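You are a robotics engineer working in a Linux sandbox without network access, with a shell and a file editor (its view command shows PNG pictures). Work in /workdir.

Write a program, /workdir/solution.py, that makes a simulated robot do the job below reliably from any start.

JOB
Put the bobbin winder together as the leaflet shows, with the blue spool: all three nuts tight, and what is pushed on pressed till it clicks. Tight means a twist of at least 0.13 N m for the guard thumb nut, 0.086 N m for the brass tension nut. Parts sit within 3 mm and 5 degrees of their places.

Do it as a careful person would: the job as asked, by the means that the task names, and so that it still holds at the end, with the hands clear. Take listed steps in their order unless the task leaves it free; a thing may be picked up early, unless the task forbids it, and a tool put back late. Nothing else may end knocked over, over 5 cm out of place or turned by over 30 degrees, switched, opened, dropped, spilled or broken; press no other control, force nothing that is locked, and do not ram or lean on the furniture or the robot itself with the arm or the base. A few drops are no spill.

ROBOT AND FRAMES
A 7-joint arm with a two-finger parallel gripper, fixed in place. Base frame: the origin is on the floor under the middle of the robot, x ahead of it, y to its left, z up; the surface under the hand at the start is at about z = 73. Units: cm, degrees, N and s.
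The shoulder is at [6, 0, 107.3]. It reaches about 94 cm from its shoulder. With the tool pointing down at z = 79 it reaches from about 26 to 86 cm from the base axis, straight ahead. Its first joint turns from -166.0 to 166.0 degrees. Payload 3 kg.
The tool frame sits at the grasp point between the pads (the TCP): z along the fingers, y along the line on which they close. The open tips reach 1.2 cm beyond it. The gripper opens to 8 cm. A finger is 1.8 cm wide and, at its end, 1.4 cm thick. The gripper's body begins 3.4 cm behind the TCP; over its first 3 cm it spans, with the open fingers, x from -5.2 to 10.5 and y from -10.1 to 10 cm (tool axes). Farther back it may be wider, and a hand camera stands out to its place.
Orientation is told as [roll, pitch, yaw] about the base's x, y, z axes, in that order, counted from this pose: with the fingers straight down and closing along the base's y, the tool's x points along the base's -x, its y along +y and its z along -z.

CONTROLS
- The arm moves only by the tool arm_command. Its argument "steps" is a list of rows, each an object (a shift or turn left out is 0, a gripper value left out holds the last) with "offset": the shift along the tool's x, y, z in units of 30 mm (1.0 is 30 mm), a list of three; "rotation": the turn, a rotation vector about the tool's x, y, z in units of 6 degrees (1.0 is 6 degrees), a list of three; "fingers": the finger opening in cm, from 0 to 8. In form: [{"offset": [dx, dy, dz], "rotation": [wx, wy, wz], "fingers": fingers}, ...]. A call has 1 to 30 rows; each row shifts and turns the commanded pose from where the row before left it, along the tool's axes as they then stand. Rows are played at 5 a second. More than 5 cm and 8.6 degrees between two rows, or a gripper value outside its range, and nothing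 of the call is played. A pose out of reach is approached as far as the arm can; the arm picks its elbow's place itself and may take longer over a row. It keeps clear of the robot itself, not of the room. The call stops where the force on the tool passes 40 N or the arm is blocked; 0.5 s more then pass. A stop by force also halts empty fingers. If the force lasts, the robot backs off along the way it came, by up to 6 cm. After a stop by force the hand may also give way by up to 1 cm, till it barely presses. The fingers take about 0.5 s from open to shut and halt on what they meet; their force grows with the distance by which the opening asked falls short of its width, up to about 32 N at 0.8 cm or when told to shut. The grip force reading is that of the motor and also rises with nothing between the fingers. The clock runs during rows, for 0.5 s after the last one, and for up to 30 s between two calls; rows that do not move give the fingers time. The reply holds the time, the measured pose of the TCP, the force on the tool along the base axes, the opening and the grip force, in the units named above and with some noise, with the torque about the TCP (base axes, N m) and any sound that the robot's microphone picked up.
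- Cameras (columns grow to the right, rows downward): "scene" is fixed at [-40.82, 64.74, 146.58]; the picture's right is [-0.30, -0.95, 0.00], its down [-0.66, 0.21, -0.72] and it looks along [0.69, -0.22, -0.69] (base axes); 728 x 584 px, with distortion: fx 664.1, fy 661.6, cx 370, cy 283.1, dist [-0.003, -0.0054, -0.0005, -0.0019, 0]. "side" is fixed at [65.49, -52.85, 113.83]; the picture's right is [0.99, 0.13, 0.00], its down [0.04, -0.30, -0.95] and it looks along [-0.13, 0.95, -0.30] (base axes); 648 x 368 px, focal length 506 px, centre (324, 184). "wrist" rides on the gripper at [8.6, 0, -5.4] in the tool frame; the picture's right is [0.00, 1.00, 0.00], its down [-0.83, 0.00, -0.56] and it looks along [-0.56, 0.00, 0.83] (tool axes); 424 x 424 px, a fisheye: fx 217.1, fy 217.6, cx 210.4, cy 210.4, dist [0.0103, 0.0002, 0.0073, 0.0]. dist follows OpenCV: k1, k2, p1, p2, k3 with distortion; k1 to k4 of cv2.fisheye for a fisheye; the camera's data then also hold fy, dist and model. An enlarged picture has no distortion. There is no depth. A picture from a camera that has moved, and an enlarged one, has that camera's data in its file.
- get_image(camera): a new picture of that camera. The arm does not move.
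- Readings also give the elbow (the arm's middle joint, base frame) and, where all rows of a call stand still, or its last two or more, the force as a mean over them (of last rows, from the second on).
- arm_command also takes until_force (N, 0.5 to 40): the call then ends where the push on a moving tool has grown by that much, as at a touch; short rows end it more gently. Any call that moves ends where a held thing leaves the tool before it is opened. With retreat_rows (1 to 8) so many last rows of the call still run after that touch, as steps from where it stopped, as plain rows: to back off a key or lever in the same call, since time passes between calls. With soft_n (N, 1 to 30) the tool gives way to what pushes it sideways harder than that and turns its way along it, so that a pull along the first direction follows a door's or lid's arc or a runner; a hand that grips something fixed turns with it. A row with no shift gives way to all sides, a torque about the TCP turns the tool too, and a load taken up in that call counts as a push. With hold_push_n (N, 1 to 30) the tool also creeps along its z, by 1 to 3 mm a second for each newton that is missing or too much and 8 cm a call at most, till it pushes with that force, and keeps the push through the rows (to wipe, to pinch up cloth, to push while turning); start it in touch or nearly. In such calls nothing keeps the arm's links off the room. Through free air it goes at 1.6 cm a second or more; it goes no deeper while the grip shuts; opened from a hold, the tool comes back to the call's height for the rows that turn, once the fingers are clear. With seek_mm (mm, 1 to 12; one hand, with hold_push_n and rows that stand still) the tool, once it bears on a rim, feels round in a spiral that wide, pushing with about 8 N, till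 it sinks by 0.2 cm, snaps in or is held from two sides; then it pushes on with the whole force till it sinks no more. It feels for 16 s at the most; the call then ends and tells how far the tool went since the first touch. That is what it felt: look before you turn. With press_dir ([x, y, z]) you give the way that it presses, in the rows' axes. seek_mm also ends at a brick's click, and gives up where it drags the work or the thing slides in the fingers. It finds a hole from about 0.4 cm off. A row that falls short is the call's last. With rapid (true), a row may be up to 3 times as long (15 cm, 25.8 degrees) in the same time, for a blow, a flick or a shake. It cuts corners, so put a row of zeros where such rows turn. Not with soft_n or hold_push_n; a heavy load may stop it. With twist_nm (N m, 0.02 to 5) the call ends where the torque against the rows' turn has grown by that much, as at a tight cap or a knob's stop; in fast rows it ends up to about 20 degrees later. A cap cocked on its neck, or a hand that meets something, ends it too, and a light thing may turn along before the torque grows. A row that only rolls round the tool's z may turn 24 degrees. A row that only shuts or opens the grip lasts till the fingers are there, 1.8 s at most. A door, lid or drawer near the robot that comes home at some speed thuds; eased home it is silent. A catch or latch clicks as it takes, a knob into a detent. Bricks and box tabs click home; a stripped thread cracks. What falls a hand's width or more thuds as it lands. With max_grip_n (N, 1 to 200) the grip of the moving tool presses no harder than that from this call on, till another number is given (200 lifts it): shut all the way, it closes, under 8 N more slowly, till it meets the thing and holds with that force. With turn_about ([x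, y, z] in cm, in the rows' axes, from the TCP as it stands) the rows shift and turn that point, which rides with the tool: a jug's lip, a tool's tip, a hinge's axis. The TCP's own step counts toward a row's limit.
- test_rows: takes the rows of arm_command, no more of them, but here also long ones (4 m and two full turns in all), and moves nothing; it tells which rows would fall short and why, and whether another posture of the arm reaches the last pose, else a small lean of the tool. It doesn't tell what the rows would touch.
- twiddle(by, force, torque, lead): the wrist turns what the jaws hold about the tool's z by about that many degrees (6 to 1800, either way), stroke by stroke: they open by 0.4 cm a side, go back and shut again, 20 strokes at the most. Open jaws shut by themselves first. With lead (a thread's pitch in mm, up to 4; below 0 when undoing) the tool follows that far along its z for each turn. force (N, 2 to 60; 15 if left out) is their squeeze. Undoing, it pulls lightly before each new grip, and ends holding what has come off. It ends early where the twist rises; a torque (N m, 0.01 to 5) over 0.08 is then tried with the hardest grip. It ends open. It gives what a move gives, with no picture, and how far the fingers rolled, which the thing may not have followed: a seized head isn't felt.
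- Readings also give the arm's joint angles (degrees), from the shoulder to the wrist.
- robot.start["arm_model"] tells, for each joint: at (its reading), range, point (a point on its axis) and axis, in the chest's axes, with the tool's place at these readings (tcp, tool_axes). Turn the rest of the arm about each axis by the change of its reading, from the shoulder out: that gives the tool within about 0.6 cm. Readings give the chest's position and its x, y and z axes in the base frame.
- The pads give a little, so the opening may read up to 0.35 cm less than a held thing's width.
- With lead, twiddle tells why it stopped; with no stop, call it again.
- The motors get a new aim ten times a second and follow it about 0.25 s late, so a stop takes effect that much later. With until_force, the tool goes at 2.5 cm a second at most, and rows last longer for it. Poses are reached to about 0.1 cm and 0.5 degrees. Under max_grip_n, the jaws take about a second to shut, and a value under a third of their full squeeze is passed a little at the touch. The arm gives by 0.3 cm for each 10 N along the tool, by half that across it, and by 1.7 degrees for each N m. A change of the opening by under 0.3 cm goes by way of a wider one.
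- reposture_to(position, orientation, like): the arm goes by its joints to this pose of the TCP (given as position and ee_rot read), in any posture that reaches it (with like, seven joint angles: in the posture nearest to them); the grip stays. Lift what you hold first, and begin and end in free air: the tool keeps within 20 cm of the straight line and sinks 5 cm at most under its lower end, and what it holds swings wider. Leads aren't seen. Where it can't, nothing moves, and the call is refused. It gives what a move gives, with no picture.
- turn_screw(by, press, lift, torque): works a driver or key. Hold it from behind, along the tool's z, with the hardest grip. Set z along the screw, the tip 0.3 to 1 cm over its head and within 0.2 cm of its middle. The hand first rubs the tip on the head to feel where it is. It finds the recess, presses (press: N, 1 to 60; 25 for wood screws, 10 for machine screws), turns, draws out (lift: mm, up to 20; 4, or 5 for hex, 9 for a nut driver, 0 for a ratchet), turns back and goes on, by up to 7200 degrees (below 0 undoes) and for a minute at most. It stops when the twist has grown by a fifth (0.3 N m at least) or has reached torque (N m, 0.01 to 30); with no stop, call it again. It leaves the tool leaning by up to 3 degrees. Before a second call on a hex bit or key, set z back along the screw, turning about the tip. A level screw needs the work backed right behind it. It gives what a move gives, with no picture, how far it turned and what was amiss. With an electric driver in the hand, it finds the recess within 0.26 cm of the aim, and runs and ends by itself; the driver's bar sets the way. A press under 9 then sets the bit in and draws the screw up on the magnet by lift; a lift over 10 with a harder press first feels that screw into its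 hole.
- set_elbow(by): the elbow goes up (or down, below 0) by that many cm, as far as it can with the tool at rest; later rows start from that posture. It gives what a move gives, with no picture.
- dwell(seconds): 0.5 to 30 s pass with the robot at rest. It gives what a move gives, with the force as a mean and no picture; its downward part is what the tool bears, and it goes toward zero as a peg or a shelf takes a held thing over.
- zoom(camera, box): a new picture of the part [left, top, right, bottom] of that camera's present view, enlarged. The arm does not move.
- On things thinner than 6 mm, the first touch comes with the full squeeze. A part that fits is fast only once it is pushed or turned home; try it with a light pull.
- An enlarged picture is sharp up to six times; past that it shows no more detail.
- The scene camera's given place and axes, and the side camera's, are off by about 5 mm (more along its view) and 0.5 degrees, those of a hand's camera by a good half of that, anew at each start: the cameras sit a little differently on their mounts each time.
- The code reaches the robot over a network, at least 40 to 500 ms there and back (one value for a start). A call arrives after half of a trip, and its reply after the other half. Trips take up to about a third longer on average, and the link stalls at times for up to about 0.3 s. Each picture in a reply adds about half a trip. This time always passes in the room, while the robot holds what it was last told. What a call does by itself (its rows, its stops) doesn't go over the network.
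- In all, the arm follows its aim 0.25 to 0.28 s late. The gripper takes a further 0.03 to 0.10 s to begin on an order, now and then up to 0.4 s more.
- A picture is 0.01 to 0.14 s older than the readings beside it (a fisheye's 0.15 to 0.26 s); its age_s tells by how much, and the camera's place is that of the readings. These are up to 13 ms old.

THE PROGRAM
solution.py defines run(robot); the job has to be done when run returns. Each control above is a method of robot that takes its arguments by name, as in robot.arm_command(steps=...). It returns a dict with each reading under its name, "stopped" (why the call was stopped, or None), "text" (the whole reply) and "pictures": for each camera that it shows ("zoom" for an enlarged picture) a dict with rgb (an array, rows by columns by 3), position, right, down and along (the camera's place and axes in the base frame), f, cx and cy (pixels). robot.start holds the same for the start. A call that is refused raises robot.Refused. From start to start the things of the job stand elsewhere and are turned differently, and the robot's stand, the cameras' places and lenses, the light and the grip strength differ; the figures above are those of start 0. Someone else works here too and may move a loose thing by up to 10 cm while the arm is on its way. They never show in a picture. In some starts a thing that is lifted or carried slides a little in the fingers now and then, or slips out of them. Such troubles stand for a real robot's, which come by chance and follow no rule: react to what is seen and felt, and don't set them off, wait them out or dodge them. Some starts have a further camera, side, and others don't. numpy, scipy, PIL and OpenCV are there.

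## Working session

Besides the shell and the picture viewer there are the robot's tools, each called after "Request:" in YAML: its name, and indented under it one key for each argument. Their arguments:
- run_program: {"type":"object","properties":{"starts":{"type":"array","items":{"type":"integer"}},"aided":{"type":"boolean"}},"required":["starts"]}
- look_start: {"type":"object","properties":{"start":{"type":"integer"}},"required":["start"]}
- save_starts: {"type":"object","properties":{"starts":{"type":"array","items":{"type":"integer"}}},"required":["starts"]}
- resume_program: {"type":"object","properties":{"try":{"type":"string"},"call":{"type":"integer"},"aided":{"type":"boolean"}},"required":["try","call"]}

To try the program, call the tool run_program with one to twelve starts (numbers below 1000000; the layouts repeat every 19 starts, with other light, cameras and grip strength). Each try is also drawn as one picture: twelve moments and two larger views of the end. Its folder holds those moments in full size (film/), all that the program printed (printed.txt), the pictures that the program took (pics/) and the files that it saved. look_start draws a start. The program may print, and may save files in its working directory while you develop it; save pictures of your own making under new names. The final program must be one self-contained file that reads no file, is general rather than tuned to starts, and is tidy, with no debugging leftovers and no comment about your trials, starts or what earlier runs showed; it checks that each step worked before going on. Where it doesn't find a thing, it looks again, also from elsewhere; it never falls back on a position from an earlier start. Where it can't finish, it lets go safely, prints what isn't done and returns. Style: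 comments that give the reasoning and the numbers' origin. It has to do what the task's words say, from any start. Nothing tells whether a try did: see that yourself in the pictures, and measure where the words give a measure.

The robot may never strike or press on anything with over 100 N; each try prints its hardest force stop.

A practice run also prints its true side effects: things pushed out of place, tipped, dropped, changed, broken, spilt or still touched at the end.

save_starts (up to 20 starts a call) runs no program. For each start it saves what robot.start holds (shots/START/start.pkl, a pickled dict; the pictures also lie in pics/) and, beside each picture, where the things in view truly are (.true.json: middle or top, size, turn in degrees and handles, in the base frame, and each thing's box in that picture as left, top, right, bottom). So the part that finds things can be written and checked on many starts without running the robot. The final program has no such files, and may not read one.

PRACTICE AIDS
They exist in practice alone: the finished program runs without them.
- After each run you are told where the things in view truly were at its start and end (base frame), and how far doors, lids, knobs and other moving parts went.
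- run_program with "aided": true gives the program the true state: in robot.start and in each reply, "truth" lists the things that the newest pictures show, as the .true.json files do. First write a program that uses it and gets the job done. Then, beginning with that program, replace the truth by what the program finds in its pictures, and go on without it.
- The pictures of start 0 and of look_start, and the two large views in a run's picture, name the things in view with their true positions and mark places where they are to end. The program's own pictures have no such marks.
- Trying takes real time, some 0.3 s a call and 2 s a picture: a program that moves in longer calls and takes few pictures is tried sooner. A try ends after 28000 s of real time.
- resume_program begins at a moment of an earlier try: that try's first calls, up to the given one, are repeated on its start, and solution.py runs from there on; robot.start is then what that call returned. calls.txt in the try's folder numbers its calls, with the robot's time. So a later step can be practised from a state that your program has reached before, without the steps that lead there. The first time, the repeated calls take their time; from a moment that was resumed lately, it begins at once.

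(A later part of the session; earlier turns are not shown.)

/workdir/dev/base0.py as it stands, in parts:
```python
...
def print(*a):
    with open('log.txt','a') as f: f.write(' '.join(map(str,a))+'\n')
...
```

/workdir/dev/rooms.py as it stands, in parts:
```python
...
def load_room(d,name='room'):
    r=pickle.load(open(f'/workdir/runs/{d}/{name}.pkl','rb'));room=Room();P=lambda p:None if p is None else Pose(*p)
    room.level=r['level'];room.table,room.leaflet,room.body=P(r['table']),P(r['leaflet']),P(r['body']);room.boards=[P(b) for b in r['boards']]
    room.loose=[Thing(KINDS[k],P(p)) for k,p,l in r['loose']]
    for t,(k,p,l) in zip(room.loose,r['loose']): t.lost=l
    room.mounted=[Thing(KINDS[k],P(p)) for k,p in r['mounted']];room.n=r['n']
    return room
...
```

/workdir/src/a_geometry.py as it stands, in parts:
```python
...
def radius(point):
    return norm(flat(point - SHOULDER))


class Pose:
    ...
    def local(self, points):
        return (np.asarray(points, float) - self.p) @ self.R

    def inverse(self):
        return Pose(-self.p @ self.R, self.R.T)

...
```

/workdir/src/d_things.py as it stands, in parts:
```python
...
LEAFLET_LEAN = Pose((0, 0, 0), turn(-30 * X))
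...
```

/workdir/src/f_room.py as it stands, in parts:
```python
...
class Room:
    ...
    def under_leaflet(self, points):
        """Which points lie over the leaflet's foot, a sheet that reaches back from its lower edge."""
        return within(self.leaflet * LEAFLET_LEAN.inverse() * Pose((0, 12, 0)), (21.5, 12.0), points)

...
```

```bash
cd /workdir; (python3 dev/digest.py 020_start14 | tail -n +22;  python3 dev/digest.py 020_start6; python3 dev/digest.py 020_start9) | cut -c1-190 | head -150; cat dev/show.py
```

```text
       THREAD the spring cannot be brought to its place as it is held
       STUCK the spring cannot be brought to its place as it is held
   [11 brass nut call 704] TIGHTEN [0.07, 0.05, 0.1, 0.18, 0.12, 0.06, -0.03, 0.07, 0.12, 0.34]
   [12 spool pin call 790] NOTE close [53.89 43.71 77.37] tilt 0.2 yaw 94.3 0.87
   [13 felt pad call 825] #839 t=1567 F [-1.0, -0.7, -0.1] gap 5.4 0.1 ['heard: thud']
       NOTE injected drop felt pad [38.1  48.76 88.41] body frame [-23.77  -3.45  11.13] gap 0.0
       STUCK the felt pad is nowhere to be seen
       NOTE FAILED STEP felt pad the felt pad is nowhere to be seen
   [14 blue spool call 964] SEAT blue spool [-0.   -0.01 -0.24] 0.31 0.54
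       STUCK the blue spool is not down on its seat
       STUCK the blue spool lies otherwise than it seemed to
       MOVE blue spool [53.91 43.73 79.6 ] tilt 0.5 yaw 79.6 r 64.87 (0.2, 5.0) (False, (195), -25, 0, 0, 0) [41.23 49.59 73.88] tilt 0.0 yaw -20.5
       STUCK the blue spool lies otherwise than it seemed to
       MOVE blue spool [53.9  43.72 79.55] tilt 0.2 yaw 79.6 r 64.85 (0.2, 5.0) (False, (150), 35, 0, 0, 0) [41.23 49.59 73.88] tilt 0.0 yaw -20.5
       SEAT blue spool [-0.01  0.07 -0.24] 1.5 0.58
       STUCK the blue spool is not down on its seat
       STUCK the blue spool lies otherwise than it seemed to
       SEAT blue spool [ 0.02  0.06 -0.35] -5.1 0.7
       STUCK the blue spool is not down on its seat
       SEAT blue spool [ 0.06 -0.04 -0.32] 3.14 0.73
       STUCK the blue spool is not down on its seat
       GUIDE [-0.07  0.14 -0.  ] 0.93 46
       SEAT blue spool [ 0.    0.06 -0.4 ] 1.17 0.78
       STUCK the blue spool is not down on its seat
       SEAT blue spool [ 0.03 -0.03 -0.35] 1.29 0.77
       STUCK the blue spool is not down on its seat
       SEAT blue spool [-0.08  0.03 -0.07] 0.73 0.4
       STUCK the blue spool is not on its pin
       STUCK the blue spool is nowhere to be seen
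       NOTE FAILED STEP blue spool the blue spool is nowhere to be seen
   end: 15 spool cap call 1331 | #1361 t=2522 FAILED felt pad the felt pad is nowhere to be seen
FAILED blue spool the blue spool is nowhere to be seen
The bobbin winder is put together.
== 020_start6
   [0 drive wheel call 82] NOTE injected drop drive wheel [47.61 28.21 85.01] body frame [  8.63 -14.18   7.8 ] gap 0.0
   [1 motor pulley call 134] MEASURE motor pulley [58.76 25.15 73.01] tilt 0.0 yaw 89.3 moved [0.02 0.04 0.  ] 0.1
       RECOGNISE 0.0 None
       STUCK the motor pulley is not where it was
       NOTE injected drop motor pulley [56.37 44.21 85.01] body frame [2.45 3.   7.8 ] gap 0.0
       STUCK the motor pulley did not click
       SEEK gap 1.79 42.9 ['mean force: [-0.96, -0.24, 2.15]', 'the tool went since the first touch: [-0.19, 0.06, -1.1]', 'stopped in row 2: it sank and bears again, or is held from two sid
       STUCK the motor pulley did not click
       SEEK gap 1.79 43.1 ['mean force: [-0.19, -0.14, 2.71]', 'the tool went since the first touch: [-0.26, 0.09, -1.07]', 'stopped in row 2: it sank and bears again, or is held from two si
       STUCK the motor pulley did not click
       SEEK gap 1.76 43.1 ['mean force: [0.35, -0.3, 2.7]', 'the tool went since the first touch: [-0.17, 0.17, -1.07]', 'stopped in row 2: it sank and bears again, or is held from two sides
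       STUCK the motor pulley did not click
       HOLD motor pulley [-0.11  0.04  0.06] [-0.05  3.67 -0.  ] 0.8
       STUCK the motor pulley did not click
       SEEK gap 1.81 42.9 ['mean force: [0.27, -0.02, 2.78]', 'the tool went since the first touch: [-0.19, 0.16, -1.08]', 'stopped in row 2: it sank and bears again, or is held from two sid
       STUCK the motor pulley did not click
       STUCK the motor pulley did not click
       HOLD motor pulley [ 0.2  -0.02 -0.19] [ 0.05 -0.32 -0.  ] 0.78
       STUCK the motor pulley did not click
       STUCK the motor pulley did not click
       SEAT motor pulley [ 0.01 -0.1   0.72] 0.0 0.34
       STUCK the motor pulley is not on its pin
       MOVE motor pulley [57.75 44.96 78.21] tilt 89.8 yaw 128.4 r 68.55 (0.0, 1.2) (True, (-51), -45, 0, 0, -60) [60.23 28.97 74.01] tilt 89.8 yaw -152.4
       MEASURE motor pulley [57.85 44.95 78.21] tilt 89.7 yaw 132.5 moved [ 0.11 -0.02 -0.  ] 0.43
       RECOGNISE 0.58 [56.72 44.11 78.01] tilt 2.3 yaw -46.1
       MEASURE motor pulley [56.74 44.11 78.34] tilt 3.7 yaw -46.2 moved [0.02 0.   0.32] 0.47
       STUCK the motor pulley cannot be brought to its place as it is held
       MOVE motor pulley [57.75 44.75 78.22] tilt 90.1 yaw 127.4 r 68.42 (0.0, 1.2) (True, (-52), -35, 0, 0.5, -60) [60.23 28.97 74.01] tilt 90.1 yaw -152.4
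       MEASURE motor pulley [57.83 44.73 78.21] tilt 89.7 yaw 128.9 moved [ 0.08 -0.02 -0.  ] 0.38
       RECOGNISE 0.58 [56.71 43.83 78.02] tilt 1.3 yaw -47.9
       MEASURE motor pulley [56.63 44.02 78.26] tilt 10.9 yaw -48.5 moved [-0.09  0.19  0.24] 0.45
       STUCK the motor pulley cannot be brought to its place as it is held
       NOTE FAILED STEP motor pulley the motor pulley cannot be brought to its place as it is held
   [2 wheel guard call 559] #573 t=1037 F [0.6, -0.3, 0.1] gap 7.26 0.0 ['heard: thud']
       NOTE injected drop wheel guard [65.72 40.26 85.51] body frame [11.65  7.3   8.3 ] gap 0.04
       BODY [0.05 0.06 0.  ] -0.11 0.63 26
       SEAT wheel guard [-0.08  0.02  1.36] 0.63 0.64
       STUCK the wheel guard is not down on its seat
       BODY [ 0.05  0.01 -0.  ] -0.1 0.79 100
       SEAT wheel guard [-0.01  0.01  1.26] 1.67 0.49
       STUCK the wheel guard is not down on its seat
       BODY [ 0.03  0.   -0.  ] -0.09 0.83 122
       SEAT wheel guard [-0.02 -0.02  1.25] -0.14 0.43
       STUCK the wheel guard is not on its pin
       MOVE wheel guard [58.37 42.49 77.77] tilt 16.5 yaw 129.5 r 67.44 (0.0, 1.9) (False, (219), 0, 2.5, 0, 0) [56.26 24.21 73.01] tilt 0.0 yaw -66.0
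       MEASURE wheel guard [58.22 42.6  77.84] tilt 17.4 yaw 129.9 moved [-0.15  0.12  0.06] 0.47
       MEASURE wheel guard [57.69 42.93 78.36] tilt 9.0 yaw -49.6 moved [-0.53  0.33  0.52] 0.61
       STUCK the wheel guard lies otherwise than it seemed to
       MEASURE wheel guard [57.76 42.59 78.48] tilt 10.1 yaw -49.6 moved [ 0.07 -0.34  0.12] 0.63
       BODY [0.02 0.03 0.  ] -0.2 0.81 107
       SEAT wheel guard [-0.05  0.04  1.14] 0.09 0.47
       STUCK the wheel guard is not down on its seat
       BODY [ 0.01 -0.01  0.  ] -0.01 0.78 128
       SEAT wheel guard [ 0.01 -0.03  0.83] 0.71 0.48
       STUCK the wheel guard is not down on its seat
       MEASURE wheel guard [57.91 42.4  78.56] tilt 11.9 yaw -48.7 moved [0.02 0.17 0.31] 0.9
       BODY [0.05 0.03 0.  ] -0.21 0.83 107
       SEAT wheel guard [ 0.03 -0.03  0.97] 1.08 0.5
       STUCK the wheel guard is not down on its seat
       BODY [0.   0.01 0.  ] -0.12 0.75 113
       SEAT wheel guard [-0.   -0.01  0.8 ] -0.09 0.44
       STUCK the wheel guard is not on its pin
       MOVE wheel guard [58.56 42.18 77.67] tilt 12.2 yaw 129.4 r 67.39 (0.0, 1.9) (False, (219), 0, 2.5, 0, 0) [56.26 24.21 73.01] tilt 0.0 yaw -66.0
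       MEASURE wheel guard [58.53 42.37 77.7 ] tilt 18.4 yaw 128.7 moved [-0.02  0.18  0.04] 0.42
       RECOGNISE 0.83 [58.03 42.37 78.44] tilt 11.8 yaw -50.3
       STUCK the wheel guard lies otherwise than it seemed to
       BODY [0.04 0.   0.  ] -0.22 0.84 106
       SEAT wheel guard [0.01 0.   1.15] 0.48 0.45
       STUCK the wheel guard is not on its pin
       MEASURE wheel guard [59.95 41.89 77.21] tilt 0.0 yaw 105.3 moved [ 0.05 -0.04  0.  ] 0.2
       RECOGNISE 0.63 [57.92 42.17 78.75] tilt 9.8 yaw -50.0
       STUCK the wheel guard lies otherwise than it seemed to
       BODY [0.03 0.01 0.  ] -0.2 0.81 109
       SEAT wheel guard [-0.02  0.01  1.16] -0.27 0.44
       STUCK the wheel guard is not on its pin
       MOVE wheel guard [58.04 42.43 78.24] tilt 27.4 yaw 127.1 r 67.15 (0.0, 1.9) (True, (217), 0, 0, 0.5, 0) [55.9  24.45 74.73] tilt 27.4 yaw -131.4
       MEASURE wheel guard [58.06 42.42 78.25] tilt 29.4 yaw 128.0 moved [ 0.02 -0.01  0.02] 0.18
       RECOGNISE 0.83 [57.89 42.38 78.52] tilt 11.8 yaw -49.3
       STUCK the wheel guard lies otherwise than it seemed to
       NOTE FAILED STEP wheel guard the wheel guard lies otherwise than it seemed to
   end: 2 wheel guard call 559 | #906 t=1721 FAILED motor pulley the motor pulley cannot be brought to its place as it is held
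FAILED wheel guard the wheel guard lies otherwise than it seemed to
Stopped because the wheel guard lies otherwise than it seemed to. Not fitted: wheel guard, thumb nut, thumb nut, guide post, speed knob, bobbin, tension disc, tension disc, spring, brass nut
== 020_start9
   [0 drive wheel call 84] NOTE injected drop drive wheel [64.42 42.5  85.18] body frame [  8.38 -12.19   7.92] gap 0.0
       REVIEW motor pulley 0.04
       MOVE drive wheel [70.25 37.07 74.6 ] tilt 16.5 yaw -43.4 r 74.17 (1.0, 2.6) (False, (-251), -15, 0, 0, 0) [56.72 33.77 73.06] tilt 0.0 yaw 37.4
   [1 motor pulley call 154] #176 t=451 F [-0.2, -0.2, -0.4] gap 3.41 0.2 ['heard: thud']
       NOTE injected drop motor pulley [66.02 41.99 85.06] body frame [  9.01 -13.71   7.8 ] gap 0.0
   [2 wheel guard call 215] NOTE injected drop wheel guard [52.84 48.36 85.86] body frame [5.21 0.41 8.6 ] gap 0.02
       MOVE wheel guard [56.48 45.48 77.9 ] tilt 13.6 yaw 26.0 r 67.94 (0.0, 1.9) (False, (115), 0, 2.5, 0, 0) [73.69 22.46 73.86] tilt 0.0 yaw 22.1
   [5 guide post call 462] MOVE guide post [88.18 30.6  74.43] tilt 89.6 yaw -49.5 r 87.7 (1.25, 3.5) (False, (-230), -62, 0, 0, 0) [53.48 41.57 77.31] tilt 0.0 yaw 49.1
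       NOTE injected drop guide post [54.42 41.11 85.38] body frame [ 0.77 -5.5   8.12] gap 0.01
       STUCK there is no way to take the guide post as it lies
       STUCK there is no way to take the guide post as it lies
       STUCK there is no way to take the guide post as it lies
       STUCK there is no way to take the guide post as it lies
       STUCK there is no way to take the guide post as it lies
       STUCK there is no way to take the guide post as it lies
       STUCK there is no way to take the guide post as it lies
       STUCK there is no way to take the guide post as it lies
       STUCK there is no way to take the guide post as it lies
       MOVE guide post [55.96 40.45 73.66] tilt 91.7 yaw 174.8 r 64.28 (1.25, 3.5) (True, (-8), -53, 0, 0.5, 60) [64.59 26.28 74.55] tilt 91.7 yaw 117.8
       STUCK the fingers missed the guide post
       MOVE guide post [56.92 41.25 73.7 ] tilt 90.3 yaw -149.7 r 65.53 (1.25, 3.5) (False, (29), 62, 0, 0, 0) [53.48 41.57 77.31] tilt 0.0 yaw 49.1
       GUIDE [ 0.09 -0.17  0.  ] 0.64 65
       HOLD guide post [-0.28  0.    0.16] [-0.15 -1.69  0.29] 0.55
       SEEK gap 1.06 43.6 ['mean force: [-1.18, 0.27, 2.57]', 'the tool went since the first touch: [-0.21, 0.17, -1.16]', 'stopped in row 2: it sank and bears again, or is held from two sid
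       NOTE close [53.42 41.57 77.32] tilt 0.0 yaw 48.6 0.66
       NOTE post off by -0.33
   [6 speed knob call 687] NOTE injected drop speed knob [57.82 47.03 85.08] body frame [ 7.47 -4.23  7.82] gap 0.0
       MOVE speed knob [60.95 43.98 74.87] tilt 178.7 yaw 86.9 r 70.39 (0.0, 1.75) (True, (225), 25, 0, 0, 0) [61.82 23.87 75.49] tilt 102.0 yaw 180.0
       MOVE speed knob [60.79 25.01 75.22] tilt 91.9 yaw 16.0 r 60.23 (0.0, 1.75) (True, (-164), 15, 0, 0, 0) [61.3  23.87 74.39] tilt 22.5 yaw 0.0
   [7 bobbin call 791] SEAT bobbin [-0.   -0.    0.14] -0.0 0.87
   [8 tension disc call 816] NOTE injected drop tension disc [28.47 53.18 82.56] body frame [-7.21 21.96  5.3 ] gap 0.0
       #847 t=2023 F [3.1, -2.8, -0.2] gap 0.0 33.8 ['stopped in row 10: the held thing left the tool; the commanded pose is now the measured one']
# usage: show.py RUN n1 n2 ... -> /tmp/a.png
import sys,pickle,cv2,numpy as np
from PIL import Image
ims=[]
for a in sys.argv[2:]:
    d=pickle.load(open('/workdir/runs/%s/v/%04d.pkl'%(sys.argv[1],int(a)),'rb'));im=cv2.imdecode(d['rgb'],1);im=cv2.resize(im,(424,424))
    cv2.putText(im,a+' '+d['tag'],(4,16),0,.55,(255,255,0),1);ims.append(im)
while len(ims)>3 and len(ims)%3: ims.append(0*ims[0])
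Image.fromarray(np.vstack([np.hstack(ims[i:i+3]) for i in range(0,len(ims),3)])).save('/tmp/a.png')
```

```bash
cd /workdir; grep -h TIGHTEN runs/0{17,18,19,20}*/log.txt | cut -c9-150 | head -70; awk '/STEP 4/,/STEP 5/' runs/020_start1/log.txt | grep -v " mv \| test " | cut -c1-150 | head -40
```

```text
[0.03, -0.07, -0.04, -0.01, 0.06, 0.14, 0.11, 0.05, 0.19, 0.25, 0.34]
[0.05, 0.09, 0.11, 0.13, 0.0, -0.1, 0.19]
[0.04, 0.07, 0.15, 0.11, 0.14, 0.26, 0.14, 0.4]
[0.3, 0.24, 0.23]
[0.07, 0.05, 0.02, -0.09, 0.02, 0.11, 0.09, 0.17, 0.14]
[0.06, 0.09, 0.12, 0.1, 0.28, 0.2, 0.28]
[0.05, 0.03, -0.03, 0.03, 0.09, 0.1, 0.09, 0.23, 0.19, 0.22]
[0.01, -0.01, 0.03, 0.07, 0.01, 0.08, 0.13, 0.19, 0.21]
[0.01, 0.06, 0.07, 0.06, 0.09, 0.02, -0.05, 0.13, 0.14, 0.31, 0.27]
[-0.03, 0.05, 0.09, 0.02, -0.06, 0.16, 0.05, 0.18, 0.19, 0.32, 0.42]
[0.0, 0.04, 0.06, 0.13, 0.07, 0.04, 0.02, 0.01, 0.08, 0.19, 0.27, 0.28]
[0.1, 0.11, 0.11, 0.25, 0.21, 0.35]
[0.09, 0.14, 0.2, 0.25, 0.22]
[-0.01, 0.03, -0.02, 0.03, 0.03, 0.18, 0.14, 0.11, 0.17, 0.22, 0.23, 0.09, 0.15, 0.01, -0.03, 0.02]
[0.26, 0.12, 0.2, 0.14, 0.05, 0.08, -0.02, -0.1, 0.0, 0.16]
[0.24, 0.24, 0.18, 0.11]
[0.03, 0.06, 0.13, 0.13, 0.14, -0.01, -0.03, 0.18, 0.22, 0.32, 0.36]
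[0.02, 0.05, 0.1, 0.19, 0.24, 0.26]
[0.02, -0.04, 0.0, 0.04, 0.1, 0.12, 0.17, 0.24, 0.2, 0.19]
[0.06, 0.12, 0.14, 0.29, 0.3]
[0.0, -0.05, -0.02, 0.09, 0.16, 0.05, 0.14, 0.21, 0.22, 0.33]
[-0.02, 0.02, 0.03, -0.05, 0.11, 0.06, 0.19, 0.09, 0.22, 0.32]
[0.04, 0.08, 0.18, 0.26]
[0.01, 0.17, 0.19, 0.21, 0.33]
[0.04, 0.06, 0.08, 0.11, 0.16, 0.08, 0.01, 0.21, 0.3, 0.28]
[0.03, 0.08, 0.16, 0.21, 0.3]
[0.07, 0.03, 0.08, 0.06, 0.04, 0.01, 0.16, 0.14, 0.26, 0.28]
[0.09, 0.08, 0.07, 0.18, 0.22, 0.28]
[0.04, 0.12, 0.12, 0.14, 0.23]
[-0.01, 0.0, 0.01, 0.0, 0.05, 0.05, 0.15, 0.17, 0.16, 0.39]
[0.02, -0.04, 0.03, 0.05, 0.07, 0.03, 0.24, 0.17, 0.26]
[0.05, -0.01, 0.01, 0.07, 0.05, 0.11, 0.09, 0.14, 0.26]
[0.08, 0.11, 0.14, 0.26, 0.29]
[0.15, 0.2, 0.27]
[0.08, 0.02, -0.05, 0.08, 0.05, 0.05, 0.11, 0.25, 0.24]
[0.1, 0.09, 0.07, 0.15, 0.25, 0.26]
[0.02, 0.08, 0.1, 0.1, 0.05, -0.1, 0.03, 0.17, 0.3]
[-0.03, 0.08, 0.14, 0.06, -0.1, 0.15, 0.25, 0.15, 0.21]
[0.03, 0.0, 0.15, 0.08, 0.07, -0.05, 0.22, 0.16, 0.24]
[0.03, 0.04, 0.12, 0.1, 0.23, 0.19]
[0.02, 0.12, 0.24, 0.14, 0.25]
[0.01, 0.07, 0.14, 0.18, 0.28]
[0.07, 0.05, 0.1, 0.18, 0.12, 0.06, -0.03, 0.07, 0.12, 0.34]
[0.06, 0.02, 0.03, 0.2, 0.14, 0.14, -0.03, 0.03, 0.24, 0.26, 0.33]
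[0.09, 0.08, 0.18, 0.15, 0.15, -0.03, 0.21, 0.3, 0.34]
[0.05, 0.09, 0.13, 0.25]
STEP 4 thumb nut call 316 t 759.9 cpu 144.63
MOVE thumb nut [63.06 45.63 73.07] tilt 1.1 yaw 86.4 r 73.06 (0.3, 1.3) (False, np.int64(180), 0, 0, 0, 0) None
   #320 look pick [63.05 45.63 73.72] 2.28
MEASURE thumb nut [63.02 45.64 73.08] tilt 0.0 yaw 86.4 moved [-0.04  0.02  0.02] 0.89
   #323 look pick [63.02 45.64 73.73] 2.28
MEASURE thumb nut [63.04 45.74 73.08] tilt 0.0 yaw 86.4 moved [0.01 0.1  0.  ] 0.09
RECOGNISE 0.0 None
STUCK the thumb nut is not where it was
   #326 look find [63.02 45.64 73.08] 15.0
   #328 look find [63.02 45.64 73.08] 15.0
   #330 look seed [53.42 52.54 74.08] 9.0
SEED [53.42 52.54 74.08] 7.6 [('thumb nut', 0.12, 0)]
   #332 look seed [68.42 27.64 74.08] 3.5
SEED [68.42 27.64 74.08] 1.5 []
   #334 look find [31.51 45.78 77.28] 22.0
   #336 look find [31.51 45.78 77.28] 22.0
   #338 look find [31.51 45.78 77.28] 22.0
REVIEW guide post 0.48
REVIEW speed knob 0.64
REVIEW spring 0.67
REVIEW brass nut 0.77
REVIEW blue spool 0.56
REVIEW spool cap 0.75
   #341 look seed [35.94 54.26 79.68] 5.5
SEED [35.94 54.26 79.68] 3.5 []
   #343 look seed [30.54 46.16 79.68] 3.5
SEED [30.54 46.16 79.68] 0.9 []
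   #345 look seed [45.91 36.78 74.08] 4.55
SEED [45.91 36.78 74.08] 2.5 []
   #347 look seed [54.91 52.98 74.08] 7.24
SEED [54.91 52.98 74.08] 5.2 []
   #349 look seed [10.81 62.28 74.08] 3.5
SEED [10.81 62.28 74.08] 1.2 [('thumb nut', 0.12, 179)]
   #351 look find [-27.79  39.52  73.08] 16
   #352 look find [-44.69  59.28  73.08] 18
   #354 look find [-15.59  47.31  73.08] 16
   #355 look find [-26.39  70.96  73.08] 18
   #357 look find [-1.71 51.42 73.08] 16
   #358 look find [-5.57 77.14 73.08] 18
   #360 look find [12.76 51.56 73.08] 16
```

```bash
cd /workdir; python3 dev/show.py 020_start1 326 328 330; python3 - <<'E'
exec(open('dev/rooms.py').read())
room=load_room('020_start1','room4');p=np.array([69.0,52.7,73.1])
print(room.table.local(p),room.under_leaflet(p),(room.leaflet * LEAFLET_LEAN.inverse()).local(p), desc if 0 else room.table.p, room.table.yaw)
for s in range(19):
    r=load_room('rooms',str(s));print(s,r.table.p.round(0),round(r.table.yaw), radius(r.table.p).__round__(0), r.table.local(r.leaflet.p).round(0), round(r.leaflet.yaw-r.table.yaw), [r.table.local(b.p)[:2].round(0) for b in r.boards], r.table.local(r.body.p)[:2].round(0), np.round([max(r.table.local(t.middle)[1] for t in r.loose if not t.lost),min(r.table.local(t.middle)[1] for t in r.loose if not t.lost),max(abs(r.table.local(t.middle)[0]) for t in r.loose if not t.lost)]))
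E
```

```text
[22.688 27.197 73.1  ] False [31.346 15.783  0.019] [33.757 49.185  0.   ] -44.46832380418442
0 [52. 53.  0.] -45 70.0 [-1. 17. 73.] 14 [array([-31.,  -6.]), array([31., -5.])] [ 1. -8.] [  9. -23.  53.]
1 [34. 49.  0.] -44 57.0 [-10.  17.  73.] -10 [array([-36.,  -6.]), array([31., -6.])] [ 0. -4.] [ 18. -21.  41.]
2 [41. 42.  0.] -45 55.0 [-1. 16. 73.] 3 [array([-32.,  -6.]), array([31., -6.])] [  4. -10.] [ 17. -19.  50.]
3 [45. 53.  0.] -45 65.0 [-2. 18. 73.] -8 [array([-32.,  -6.]), array([36., -5.])] [ -7. -11.] [ 12. -23.  51.]
4 [55. 50.  0.] -45 70.0 [ 4. 18. 73.] -6 [array([-33.,  -6.]), array([33., -7.])] [  2. -12.] [ 11. -20.  44.]
5 [59. 31.  0.] -90 61.0 [ 6. 17. 73.] 10 [array([-32.,  -7.]), array([31., -6.])] [ 0. -5.] [ 15. -20.  46.]
6 [55. 43.  0.] -45 65.0 [-9. 16. 73.] -2 [array([-31.,  -6.]), array([34., -6.])] [-3. -1.] [ 12. -23.  46.]
7 [41. 49.  0.] -45 61.0 [12. 17. 73.] 17 [array([-31.,  -6.]), array([31., -6.])] [ 5. -9.] [ 20. -20.  54.]
8 [41. 49.  0.] -45 61.0 [-2. 16. 73.] -11 [array([-32.,  -6.]), array([30., -7.])] [ 7. -4.] [ 18. -24.  47.]
9 [55. 49.  0.] -45 70.0 [10. 15. 73.] -7 [array([-31.,  -6.]), array([32., -6.])] [-0. -8.] [  8. -22.  52.]
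10 [45. 46.  0.] -45 60.0 [-9. 14. 72.] -3 [array([-29.,  -6.]), array([31., -3.])] [ 7. -8.] [  7. -22.  54.]
11 [62. 42.  0.] -46 70.0 [-3. 18. 73.] -12 [array([-32.,  -6.]), array([31., -5.])] [-3. -0.] [  9. -22.  52.]
12 [41. 43.  0.] -45 55.0 [ 0. 15. 73.] 8 [array([-32.,  -6.]), array([31., -6.])] [-1. -4.] [  8. -20.  51.]
13 [41. 49.  0.] -45 61.0 [10. 17. 73.] -3 [array([-32.,  -6.]), array([34., -7.])] [-2. -1.] [ 15. -19.  48.]
14 [55. 35.  0.] -45 61.0 [-2. 17. 73.] 7 [array([-28.,  -7.]), array([31., -6.])] [1. 3.] [ 17. -18.  52.]
15 [44. 53.  0.] -45 65.0 [ 6. 19. 73.] 12 [array([-32.,  -5.]), array([29., -6.])] [-3.  3.] [  9. -20.  51.]
16 [34. 50.  0.] -45 57.0 [-4. 17. 73.] -5 [array([-32.,  -8.]), array([31., -5.])] [ 1. -3.] [ 12. -24.  49.]
17 [51. 53.  0.] -44 70.0 [-0. 19. 73.] -2 [array([-32.,  -5.]), array([31., -6.])] [-2.  3.] [  7. -22.  52.]
18 [48. 42.  0.] -45 60.0 [ 2. 19. 73.] -1 [array([-33.,  -6.]), array([31., -7.])] [-3.  0.] [ 16. -20.  45.]
```

View /tmp/a.png

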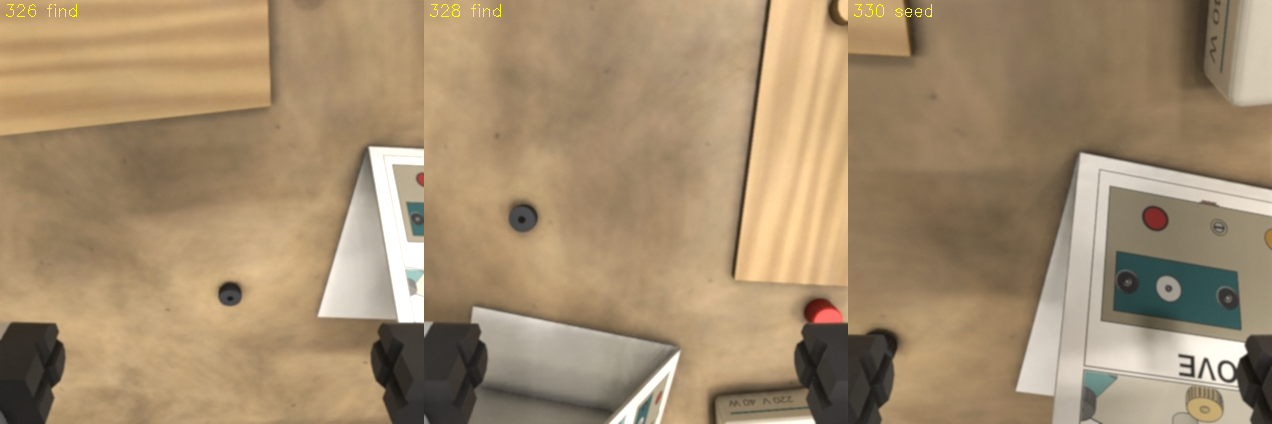

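View /workdir/runs/020_start1/film.png

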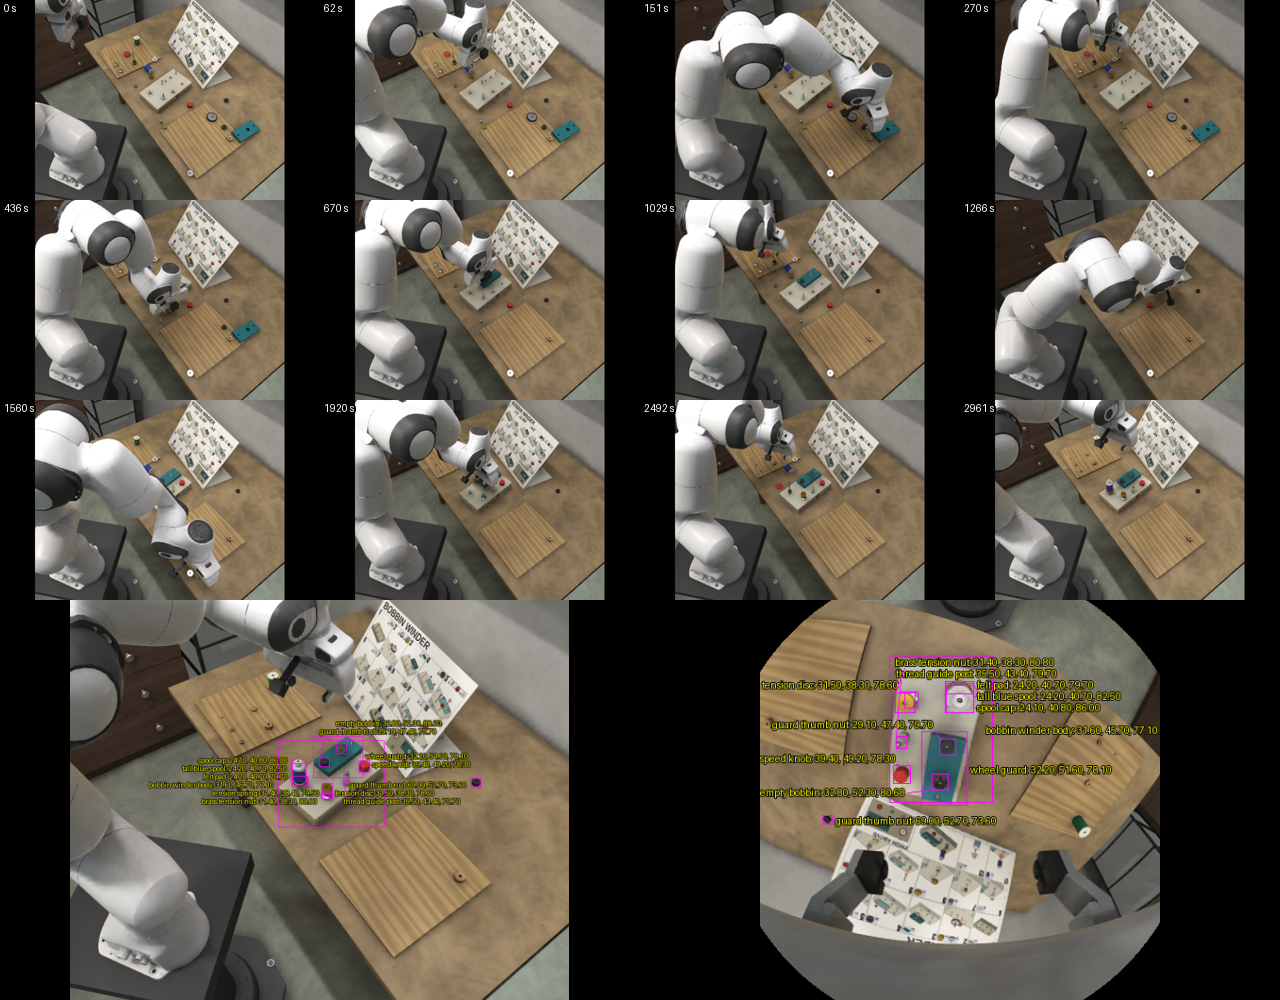

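```bash
cd /workdir; awk '/injected drop motor/{f=1} f' runs/020_start6/log.txt | grep -v " test " | cut -c1-230 | head -64
```

```text
NOTE injected drop motor pulley [56.37 44.21 85.01] body frame [2.45 3.   7.8 ] gap 0.0
THREAD injected drop
STUCK injected drop
   #164 t=369 mv {'steps': 3}  [56.35, 44.19, 85.15] [-0.1, 0.0, 131.7] F [0.1, -0.6, 0.0] gap 0.0 33.2 ['mean force: [-0.1, -0.01, 0.14]']
   #165 t=370 mv {'steps': 2} f=2.80 [56.35, 44.19, 85.15] [-0.1, 0.0, 131.7] F [-0.3, 0.4, 0.0] gap 2.8 0.1 ['mean force: [0.13, -0.15, -0.03]']
   #166 t=375 mv {'steps': 22} f=8.00 [48.36, 37.08, 95.86] [-0.2, 0.1, 41.1] F [-0.9, -0.2, 0.9] gap 8.04 0.1 ['mean force: [-0.14, 0.3, 0.15]']
   #167 look find [56.38 44.15 73.01] 15.0
   #168 t=381 mv {'steps': 23} f=8.00 [58.16, 42.75, 98.11] [0.1, 19.8, 141.0] F [0.7, -0.4, 0.3] gap 8.04 0.1 ['mean force: [0.08, -0.01, -0.1]']
   #169 look find [56.38 44.15 73.01] 15.0
REVIEW thumb nut 0.83
REVIEW spool cap 0.87
   #170 t=387 mv {'steps': 24} f=8.00 [56.74, 33.65, 90.73] [0.1, -0.2, 34.0] F [0.3, 0.7, 0.5] gap 8.04 0.1 ['mean force: [-0.05, -0.02, -0.03]']
   #171 look seed [59.9  35.85 77.71] 3.62
SEED [59.9  35.85 77.71] 1.6 [('motor pulley', 0.77, 0)]
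MOVE motor pulley [60.07 35.99 77.18] tilt 0.2 yaw 90.2 r 64.95 (0.0, 1.2) (False, np.int64(165), 0, 0, 0, 0) None
   #174 t=392 mv {'steps': 16} f=3.60 [60.12, 36.02, 88.61] [0.2, 0.3, 75.1] F [-0.3, 0.0, 0.6] gap 3.64 0.0 ['mean force: [0.14, 0.18, 0.05]']
   #175 look pick [60.07 35.99 77.78] 2.17
MEASURE motor pulley [60.07 35.99 77.21] tilt 0.0 yaw 90.2 moved [ 0.   -0.    0.02] 0.8
   #176 t=393 mv {'steps': 1} f=3.60 [60.1, 36.02, 88.49] [-0.2, 0.1, 75.1] F [0.0, -0.1, 0.5] gap 3.64 0.1 
   #177 t=396 mv {'steps': 8, 'until_force': 6.0}  [59.96, 36.12, 83.22] [0.0, -0.3, 75.1] F [0.6, -0.5, 0.9] gap 3.64 0.1 ['mean force: [-0.23, -0.14, -0.14]']
   #178 look pick [60.07 35.99 77.81] 2.17
MEASURE motor pulley [60.08 35.98 77.21] tilt 0.0 yaw 90.2 moved [ 0.01 -0.01 -0.  ] 0.85
   #179 t=397 mv {'steps': 1} f=3.60 [60.08, 36.03, 83.21] [0.0, -0.3, 75.1] F [0.0, 0.2, -0.7] gap 3.64 0.1 
   #180 t=399 mv {'steps': 4, 'until_force': 6.0}  [60.02, 36.03, 80.16] [-0.1, 0.2, 74.6] F [0.0, 0.6, -0.7] gap 3.64 0.0 
   #181 t=401 mv {'steps': 5, 'until_force': 6.0}  [60.17, 35.94, 78.66] [-0.2, 0.2, 75.1] F [-0.8, 0.4, -0.3] gap 3.64 0.0 
   #182 t=402 mv {'steps': 2} f=0.00 [60.16, 35.94, 78.65] [-0.1, 0.2, 75.1] F [-0.9, 0.2, 0.2] gap 1.78 42.6 ['mean force: [0.21, -0.01, -0.22]']
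GRIP motor pulley 1.78 2.0 42.6 miss [ 0.09 -0.04  0.  ] [-0.01  0.   -0.01]
   #183 t=404 mv {'steps': 4, 'until_force': 15.0}  [60.13, 35.86, 81.55] [-0.1, 0.2, 75.1] F [-1.3, 0.1, -0.6] gap 1.78 43.3 
   #185 t=408 mv {'steps': 18}  [56.47, 44.06, 84.27] [-0.1, -0.3, 131.3] F [-0.5, -0.7, -0.5] gap 1.78 43.2 ['mean force: [0.16, 0.08, -0.06]']
   #186 look body [56.4  44.17 77.41] 9.0
BODY [0.01 0.05 0.  ] 0.05 0.77 726
   #187 t=411 mv {'steps': 6, 'until_force': 6.0}  [56.39, 44.28, 81.73] [0.2, 0.1, 131.8] F [0.2, 0.2, -0.3] gap 1.78 42.5 ['mean force: [-0.18, 0.3, -0.37]']
   #188 look guide [56.41 44.23 78.04] 2.5
GUIDE [-0.02 -0.02 -0.  ] 0.62 74
   #189 look hold [56.38 44.29 80.88] 1.77
HOLD motor pulley [-0.02 -0.01 -0.08] [ 0.07 -0.13  0.  ] 0.79
   #190 t=412 mv {'steps': 1}  [56.4, 44.18, 81.73] [0.2, 0.1, 131.7] F [-0.2, 1.1, -0.8] gap 1.78 43.0 
   #191 t=414 mv {'steps': 3, 'until_force': 6.0}  [56.47, 44.2, 81.04] [-0.2, 0.4, 131.8] F [-0.5, -0.2, 0.2] gap 1.78 43.1 ['mean force: [0.13, -0.34, -0.46]']
   #192 t=415 mv {'steps': 3, 'until_force': 6.0}  [56.43, 44.21, 80.33] [-0.2, 0.4, 131.8] F [0.1, -1.7, -0.6] gap 1.78 42.5 ['mean force: [-0.08, 0.34, -0.34]']
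MISS [0.02 0.04 0.11]
   #193 t=419 mv {'steps': 19, 'until_force': 3.0, 'soft_n': 2.0}  [56.43, 44.17, 78.81] [-0.2, 0.4, 131.8] F [-0.7, 0.2, 0.5] gap 1.78 43.5 ["stopped in row 17: the force on the tool changed by as much as was asked; the commanded
SLIDE 0.02
   #194 t=421 mv {'steps': 8, 'hold_push_n': 4.0, 'press_dir': [-0.007, 0.0035, 1.0], 'soft_n': 2.0}  [56.44, 44.19, 78.8] [-0.2, 0.4, 131.8] F [-0.5, -0.8, 3.7] gap 1.78 43.1 ['mean force: [-1.17, -0.94, 3.55]']
PUSH 4.0 0.01
   #195 t=424 mv {'steps': 8, 'hold_push_n': 7.0, 'press_dir': [-0.007, 0.0035, 1.0], 'soft_n': 2.0}  [56.42, 44.17, 78.8] [-0.3, 0.4, 131.7] F [0.0, -1.4, 7.8] gap 1.78 42.7 ['mean force: [-1.19, -1.28, 6.54]']
PUSH 7.0 0.01
   #196 t=426 mv {'steps': 8, 'hold_push_n': 10.0, 'press_dir': [-0.007, 0.0052, 1.0], 'soft_n': 2.0}  [56.42, 44.17, 78.8] [-0.4, 0.4, 131.8] F [-1.1, -0.8, 10.9] gap 1.78 42.8 ['mean force: [-1.03, -1.05, 9.53]']
PUSH 10.0 0.01
   #197 t=428 mv {'steps': 8, 'hold_push_n': 13.0, 'press_dir': [-0.007, 0.007, 1.0], 'soft_n': 2.0}  [56.43, 44.18, 78.8] [-0.5, 0.4, 131.7] F [0.6, -0.8, 11.3] gap 1.78 43.1 ['mean force: [-1.3, -1.15, 12.28]']
PUSH 13.0 0.01
   #198 t=430 mv {'steps': 8, 'hold_push_n': 16.0, 'press_dir': [-0.007, 0.0087, 0.9999], 'soft_n': 2.0}  [56.43, 44.18, 78.8] [-0.6, 0.4, 131.7] F [-0.9, -1.4, 15.6] gap 1.78 42.5 ['mean force: [-0.54, -1.13, 15.28]']
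PUSH 16.0 0.01
   #199 t=432 mv {'steps': 8, 'hold_push_n': 20.0, 'press_dir': [-0.007, 0.0105, 0.9999], 'soft_n': 2.0}  [56.43, 44.19, 78.79] [-0.8, 0.4, 131.7] F [0.4, 0.9, 17.4] gap 1.78 43.5 ['mean force: [-0.94, -0.94, 19.05]']
PUSH 20.0 -0.0
   #200 t=433 mv {'steps': 1}  [56.41, 44.18, 78.79] [-0.7, 0.5, 131.7] F [1.2, 2.0, 11.7] gap 1.78 43.1 
   #201 t=435 mv {'steps': 2} f=2.80 [56.38, 44.15, 78.79] [-0.6, 0.5, 131.7] F [0.9, 0.0, -0.3] gap 2.76 0.1 ['mean force: [-0.05, 0.11, 0.17]']
   #202 t=439 mv {'steps': 8, 'until_force': 6.0}  [56.29, 44.1, 82.48] [-0.2, 0.2, 131.8] F [0.4, -0.8, -0.5] gap 2.76 0.1 ['mean force: [0.1, -0.12, 0.13]']
   #203 look seat [56.39 44.2  78.01] 2.37
SEAT motor pulley [-0.    0.03 -0.04] -0.0 0.8
STUCK the motor pulley did not click
   #204 t=440 mv {'steps': 3}  [56.29, 44.1, 82.48] [-0.2, 0.2, 131.8] F [0.3, -0.1, -0.1] gap 2.76 0.1 ['mean force: [-0.08, -0.4, 0.1]']
MOVE motor pulley [56.37 44.18 77.37] tilt 0.0 yaw 131.7 r 67.0 (0.0, 1.2) (False, np.int64(225), 0, 0, 0, 0) None
   #207 t=444 mv {'steps': 12} f=3.60 [56.18, 44.09, 88.98] [0.3, 0.3, 134.9] F [0.3, 0.5, -0.1] gap 3.6 0.0 ['mean force: [-0.02, 0.01, 0.18]']
   #208 look pick [56.37 44.18 77.97] 2.17
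```

```bash
cd /workdir; awk '/STEP 1/{f=1} f' runs/020_start6/log.txt | grep " look " | head -14 | cut -c1-80; python3 dev/show.py 020_start6 $(awk '/STEP 1/{f=1} f' runs/020_start6/log.txt | grep " look pick" | head -4 | tail -2 | sed 's/ *#\([0-9]*\).*/\1/') 175 178 189 203; sed -n '165,175p' runs/020_start6/calls.txt | cut -c1-150; ls dev dev/old pics | head -120
```

```text
   #138 look pick [58.71 25.1  73.61] 2.17
   #141 look pick [58.74 25.11 73.61] 2.17
   #144 look find [58.74 25.11 73.01] 15.0
   #146 look find [58.74 25.11 73.01] 15.0
   #148 look seed [62.34 30.81 74.01] 3.62
   #152 look pick [62.4  30.92 73.59] 2.17
   #155 look pick [62.4  30.9  73.61] 2.17
   #167 look find [56.38 44.15 73.01] 15.0
   #169 look find [56.38 44.15 73.01] 15.0
   #171 look seed [59.9  35.85 77.71] 3.62
   #175 look pick [60.07 35.99 77.78] 2.17
   #178 look pick [60.07 35.99 77.81] 2.17
   #186 look body [56.4  44.17 77.41] 9.0
   #188 look guide [56.41 44.23 78.04] 2.5
165 370.3 s arm_command
166 375.4 s arm_command
167 375.5 s zoom
168 380.8 s arm_command
169 380.9 s zoom
170 386.9 s arm_command
171 387.0 s zoom
172 387.8 s test_rows
173 387.9 s test_rows
174 391.8 s arm_command
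175 391.9 s zoom
dev:
base0.py
build.sh
chk.py
data.py
digest.py
dropper.py
droptest.py
ed.py
hooks.py
lib.py
mont.py
old
parts_fit.py
pfit.py
plantest.py
replay.py
rooms.py
show.py
weak.py

dev/old:
exp1.py
exp2.py
exp3.py
exp4.py
f.sh
run1.py
run2.py
run3.py
run4.py
run5.py
src_019
t.py

pics:
```

```bash
cd /workdir; python3 dev/show.py 020_start6 152 155 175 178 189 203; cp solution.py /tmp/sol_drop.py; cat > solution.py <<'E'
def run(robot):
    r = robot.zoom(camera='wrist', box=[100,100,324,324])
    for t in r.get('truth', []): print(t)
    r = robot.get_image(camera='scene')
    for t in r.get('truth', []): print(t)
E
```

```text
(no output)
```

View /tmp/a.png

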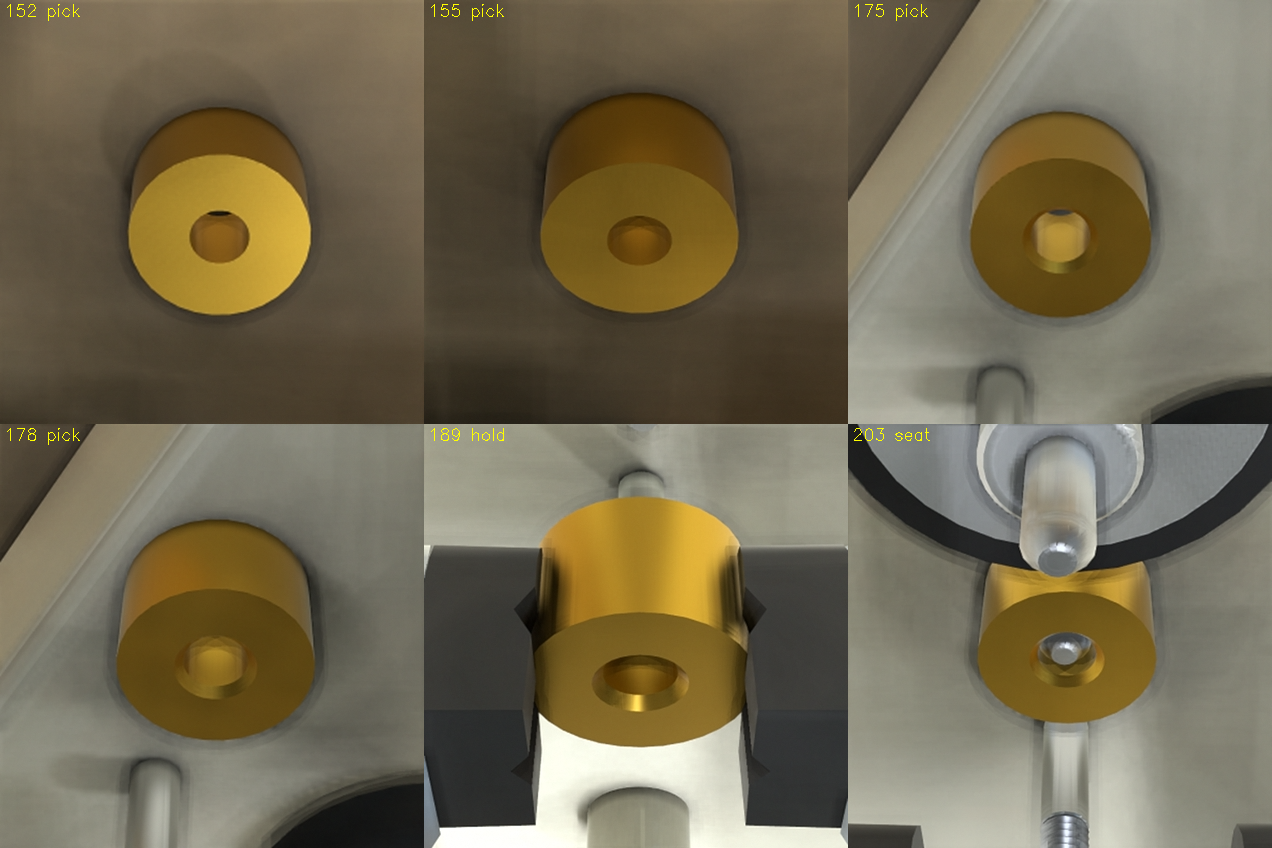

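Request:
resume_program:
  try: "020_start6"
  call: 175
  aided: true

```text
start 6: the program ran to its end; ended at 387 s after 2 calls; force stops 0; side effects: none; picture: runs/021_start6/film.png
truly, at the start (base frame, cm): bobbin winder body middle [52.5, 44.1, 77.1], turned -48.0 degrees; drive wheel middle [47.7, 28.2, 74.9], turned -170.0 degrees; wheel guard middle [83.7, 30.0, 74.5], turned 73.0 degrees; tension disc middle [28.5, 46.2, 74.8], turned -45.0 degrees; tension disc middle [24.3, 50.4, 74.8], turned -45.0 degrees; tension spring middle [35.4, 62.2, 74.5], turned 49.0 degrees; felt pad middle [28.1, 60.0, 74.8], turned -45.0 degrees; tall blue spool middle [33.1, 48.6, 76.4], turned 55.0 degrees; motor pulley middle [58.8, 25.1, 73.6], turned 75.0 degrees; guard thumb nut middle [59.1, 13.1, 74.4], turned 178.0 degrees; guard thumb nut middle [67.3, 44.6, 73.6], turned 24.0 degrees; empty bobbin middle [60.5, 17.9, 74.3], turned -125.0 degrees; speed knob middle [87.3, 9.5, 74.7], turned -141.0 degrees; thread guide post middle [75.2, 9.2, 74.4], turned -176.0 degrees; brass tension nut middle [18.3, 47.3, 73.6], turned -157.0 degrees; spool pin middle [34.5, 53.6, 78.6], turned -45.0 degrees
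truly, at the end (base frame, cm): bobbin winder body middle [52.5, 44.1, 77.1], turned -48.0 degrees; drive wheel middle [58.8, 42.5, 80.2], turned -154.0 degrees; wheel guard middle [83.7, 30.0, 74.5], turned 73.0 degrees; tension disc middle [28.5, 46.2, 74.8], turned -45.0 degrees; tension disc middle [24.3, 50.4, 74.8], turned -45.0 degrees; tension spring middle [35.4, 62.2, 74.5], turned 49.0 degrees; felt pad middle [28.1, 60.0, 74.8], turned -45.0 degrees; tall blue spool middle [33.1, 48.6, 76.4], turned 55.0 degrees; motor pulley middle [58.8, 25.1, 73.6], turned 75.0 degrees; guard thumb nut middle [59.1, 13.1, 74.4], turned 178.0 degrees; guard thumb nut middle [67.3, 44.6, 73.6], turned 24.0 degrees; empty bobbin middle [60.5, 17.9, 74.3], turned -125.0 degrees; speed knob middle [87.3, 9.5, 74.7], turned -141.0 degrees; thread guide post middle [75.2, 9.2, 74.4], turned -176.0 degrees; brass tension nut middle [18.3, 47.3, 73.6], turned -157.0 degrees; spool pin middle [34.5, 53.6, 78.6], turned -45.0 degrees
4], 'size': [1.2, 1.2, 4.7], 'yaw': -176.0, 'tilt': 90, 'foot_top_z': [73.7, 75.1]}
{'name': 'brass tension nut', 'centre': [18.3, 47.3, 73.6], 'size': [2.6, 2.6, 1.3], 'yaw': -157.0, 'tilt': 0, 'foot_top_z': [73.0, 74.3]}
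{'name': 'spool pin', 'centre': [34.5, 53.6, 78.6], 'size': [1.8, 1.8, 9.2], 'yaw': -45.0, 'tilt': 0, 'foot_top_z': [74.0, 83.2]}
{'name': 'bobbin winder body', 'centre': [52.5, 44.1, 77.1], 'size': [25.0, 14.0, 8.2], 'yaw': -48.0, 'tilt': 0, 'foot_top_z': [73.0, 81.2]}
{'name': 'drive wheel', 'centre': [58.8, 42.5, 80.2], 'size': [5.0, 5.0, 3.9], 'yaw': -154.0, 'tilt': 32, 'foot_top_z': [76.7, 83.7]}
{'name': 'wheel guard', 'centre': [83.7, 30.0, 74.5], 'size': [12.6, 5.8, 1.9], 'yaw': 73.0, 'tilt': 5, 'foot_top_z': [73.0, 76.0]}
{'name': 'tension disc', 'centre': [28.5, 46.2, 74.8], 'size': [2.6, 2.6, 0.4], 'yaw': -45.0, 'tilt': 0, 'foot_top_z': [74.6, 75.0]}
{'name': 'tension disc', 'centre': [24.3, 50.4, 74.8], 'size': [2.6, 2.6, 0.4], 'yaw': -45.0, 'tilt': 0, 'foot_top_z': [74.6, 75.0]}
{'name': 'tension spring', 'centre': [35.4, 62.2, 74.5], 'size': [1.5, 1.5, 1.4], 'yaw': 49.0, 'tilt': 0, 'foot_top_z': [73.8, 75.2]}
{'name': 'felt pad', 'centre': [28.1, 60.0, 74.8], 'size': [4.0, 4.0, 0.4], 'yaw': -45.0, 'tilt': 0, 'foot_top_z': [74.6, 75.0]}
{'name': 'tall blue spool', 'centre': [33.1, 48.6, 76.4], 'size': [3.4, 3.4, 5.2], 'yaw': 55.0, 'tilt': 0, 'foot_top_z': [73.8, 79.0]}
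{'name': 'motor pulley', 'centre': [58.8, 25.1, 73.6], 'size': [2.0, 2.0, 1.2], 'yaw': 75.0, 'tilt': 0, 'foot_top_z': [73.0, 74.2]}
{'name': 'guard thumb nut', 'centre': [59.1, 13.1, 74.4], 'size': [2.2, 2.2, 1.3], 'yaw': 178.0, 'tilt': 0, 'foot_top_z': [73.8, 75.1]}
{'name': 'guard thumb nut', 'centre': [67.3, 44.6, 73.6], 'size': [2.2, 2.2, 1.3], 'yaw': 24.0, 'tilt': 0, 'foot_top_z': [73.0, 74.3]}
{'name': 'empty bobbin', 'centre': [60.5, 17.9, 74.3], 'size': [2.5, 2.5, 1.1], 'yaw': -125.0, 'tilt': 0, 'foot_top_z': [73.8, 74.9]}
{'name': 'speed knob', 'centre': [87.3, 9.5, 74.7], 'size': [2.8, 2.8, 1.8], 'yaw': -141.0, 'tilt': 0, 'foot_top_z': [73.8, 75.6]}
{'name': 'thread guide post', 'centre': [75.2, 9.2, 74.4], 'size': [1.2, 1.2, 4.7], 'yaw': -176.0, 'tilt': 90, 'foot_top_z': [73.7, 75.1]}
{'name': 'brass tension nut', 'centre': [18.3, 47.3, 73.6], 'size': [2.6, 2.6, 1.3], 'yaw': -157.0, 'tilt': 0, 'foot_top_z': [73.0, 74.3]}
{'name': 'spool pin', 'centre': [34.5, 53.6, 78.6], 'size': [1.8, 1.8, 9.2], 'yaw': -45.0, 'tilt': 0, 'foot_top_z': [74.0, 83.2]}
```

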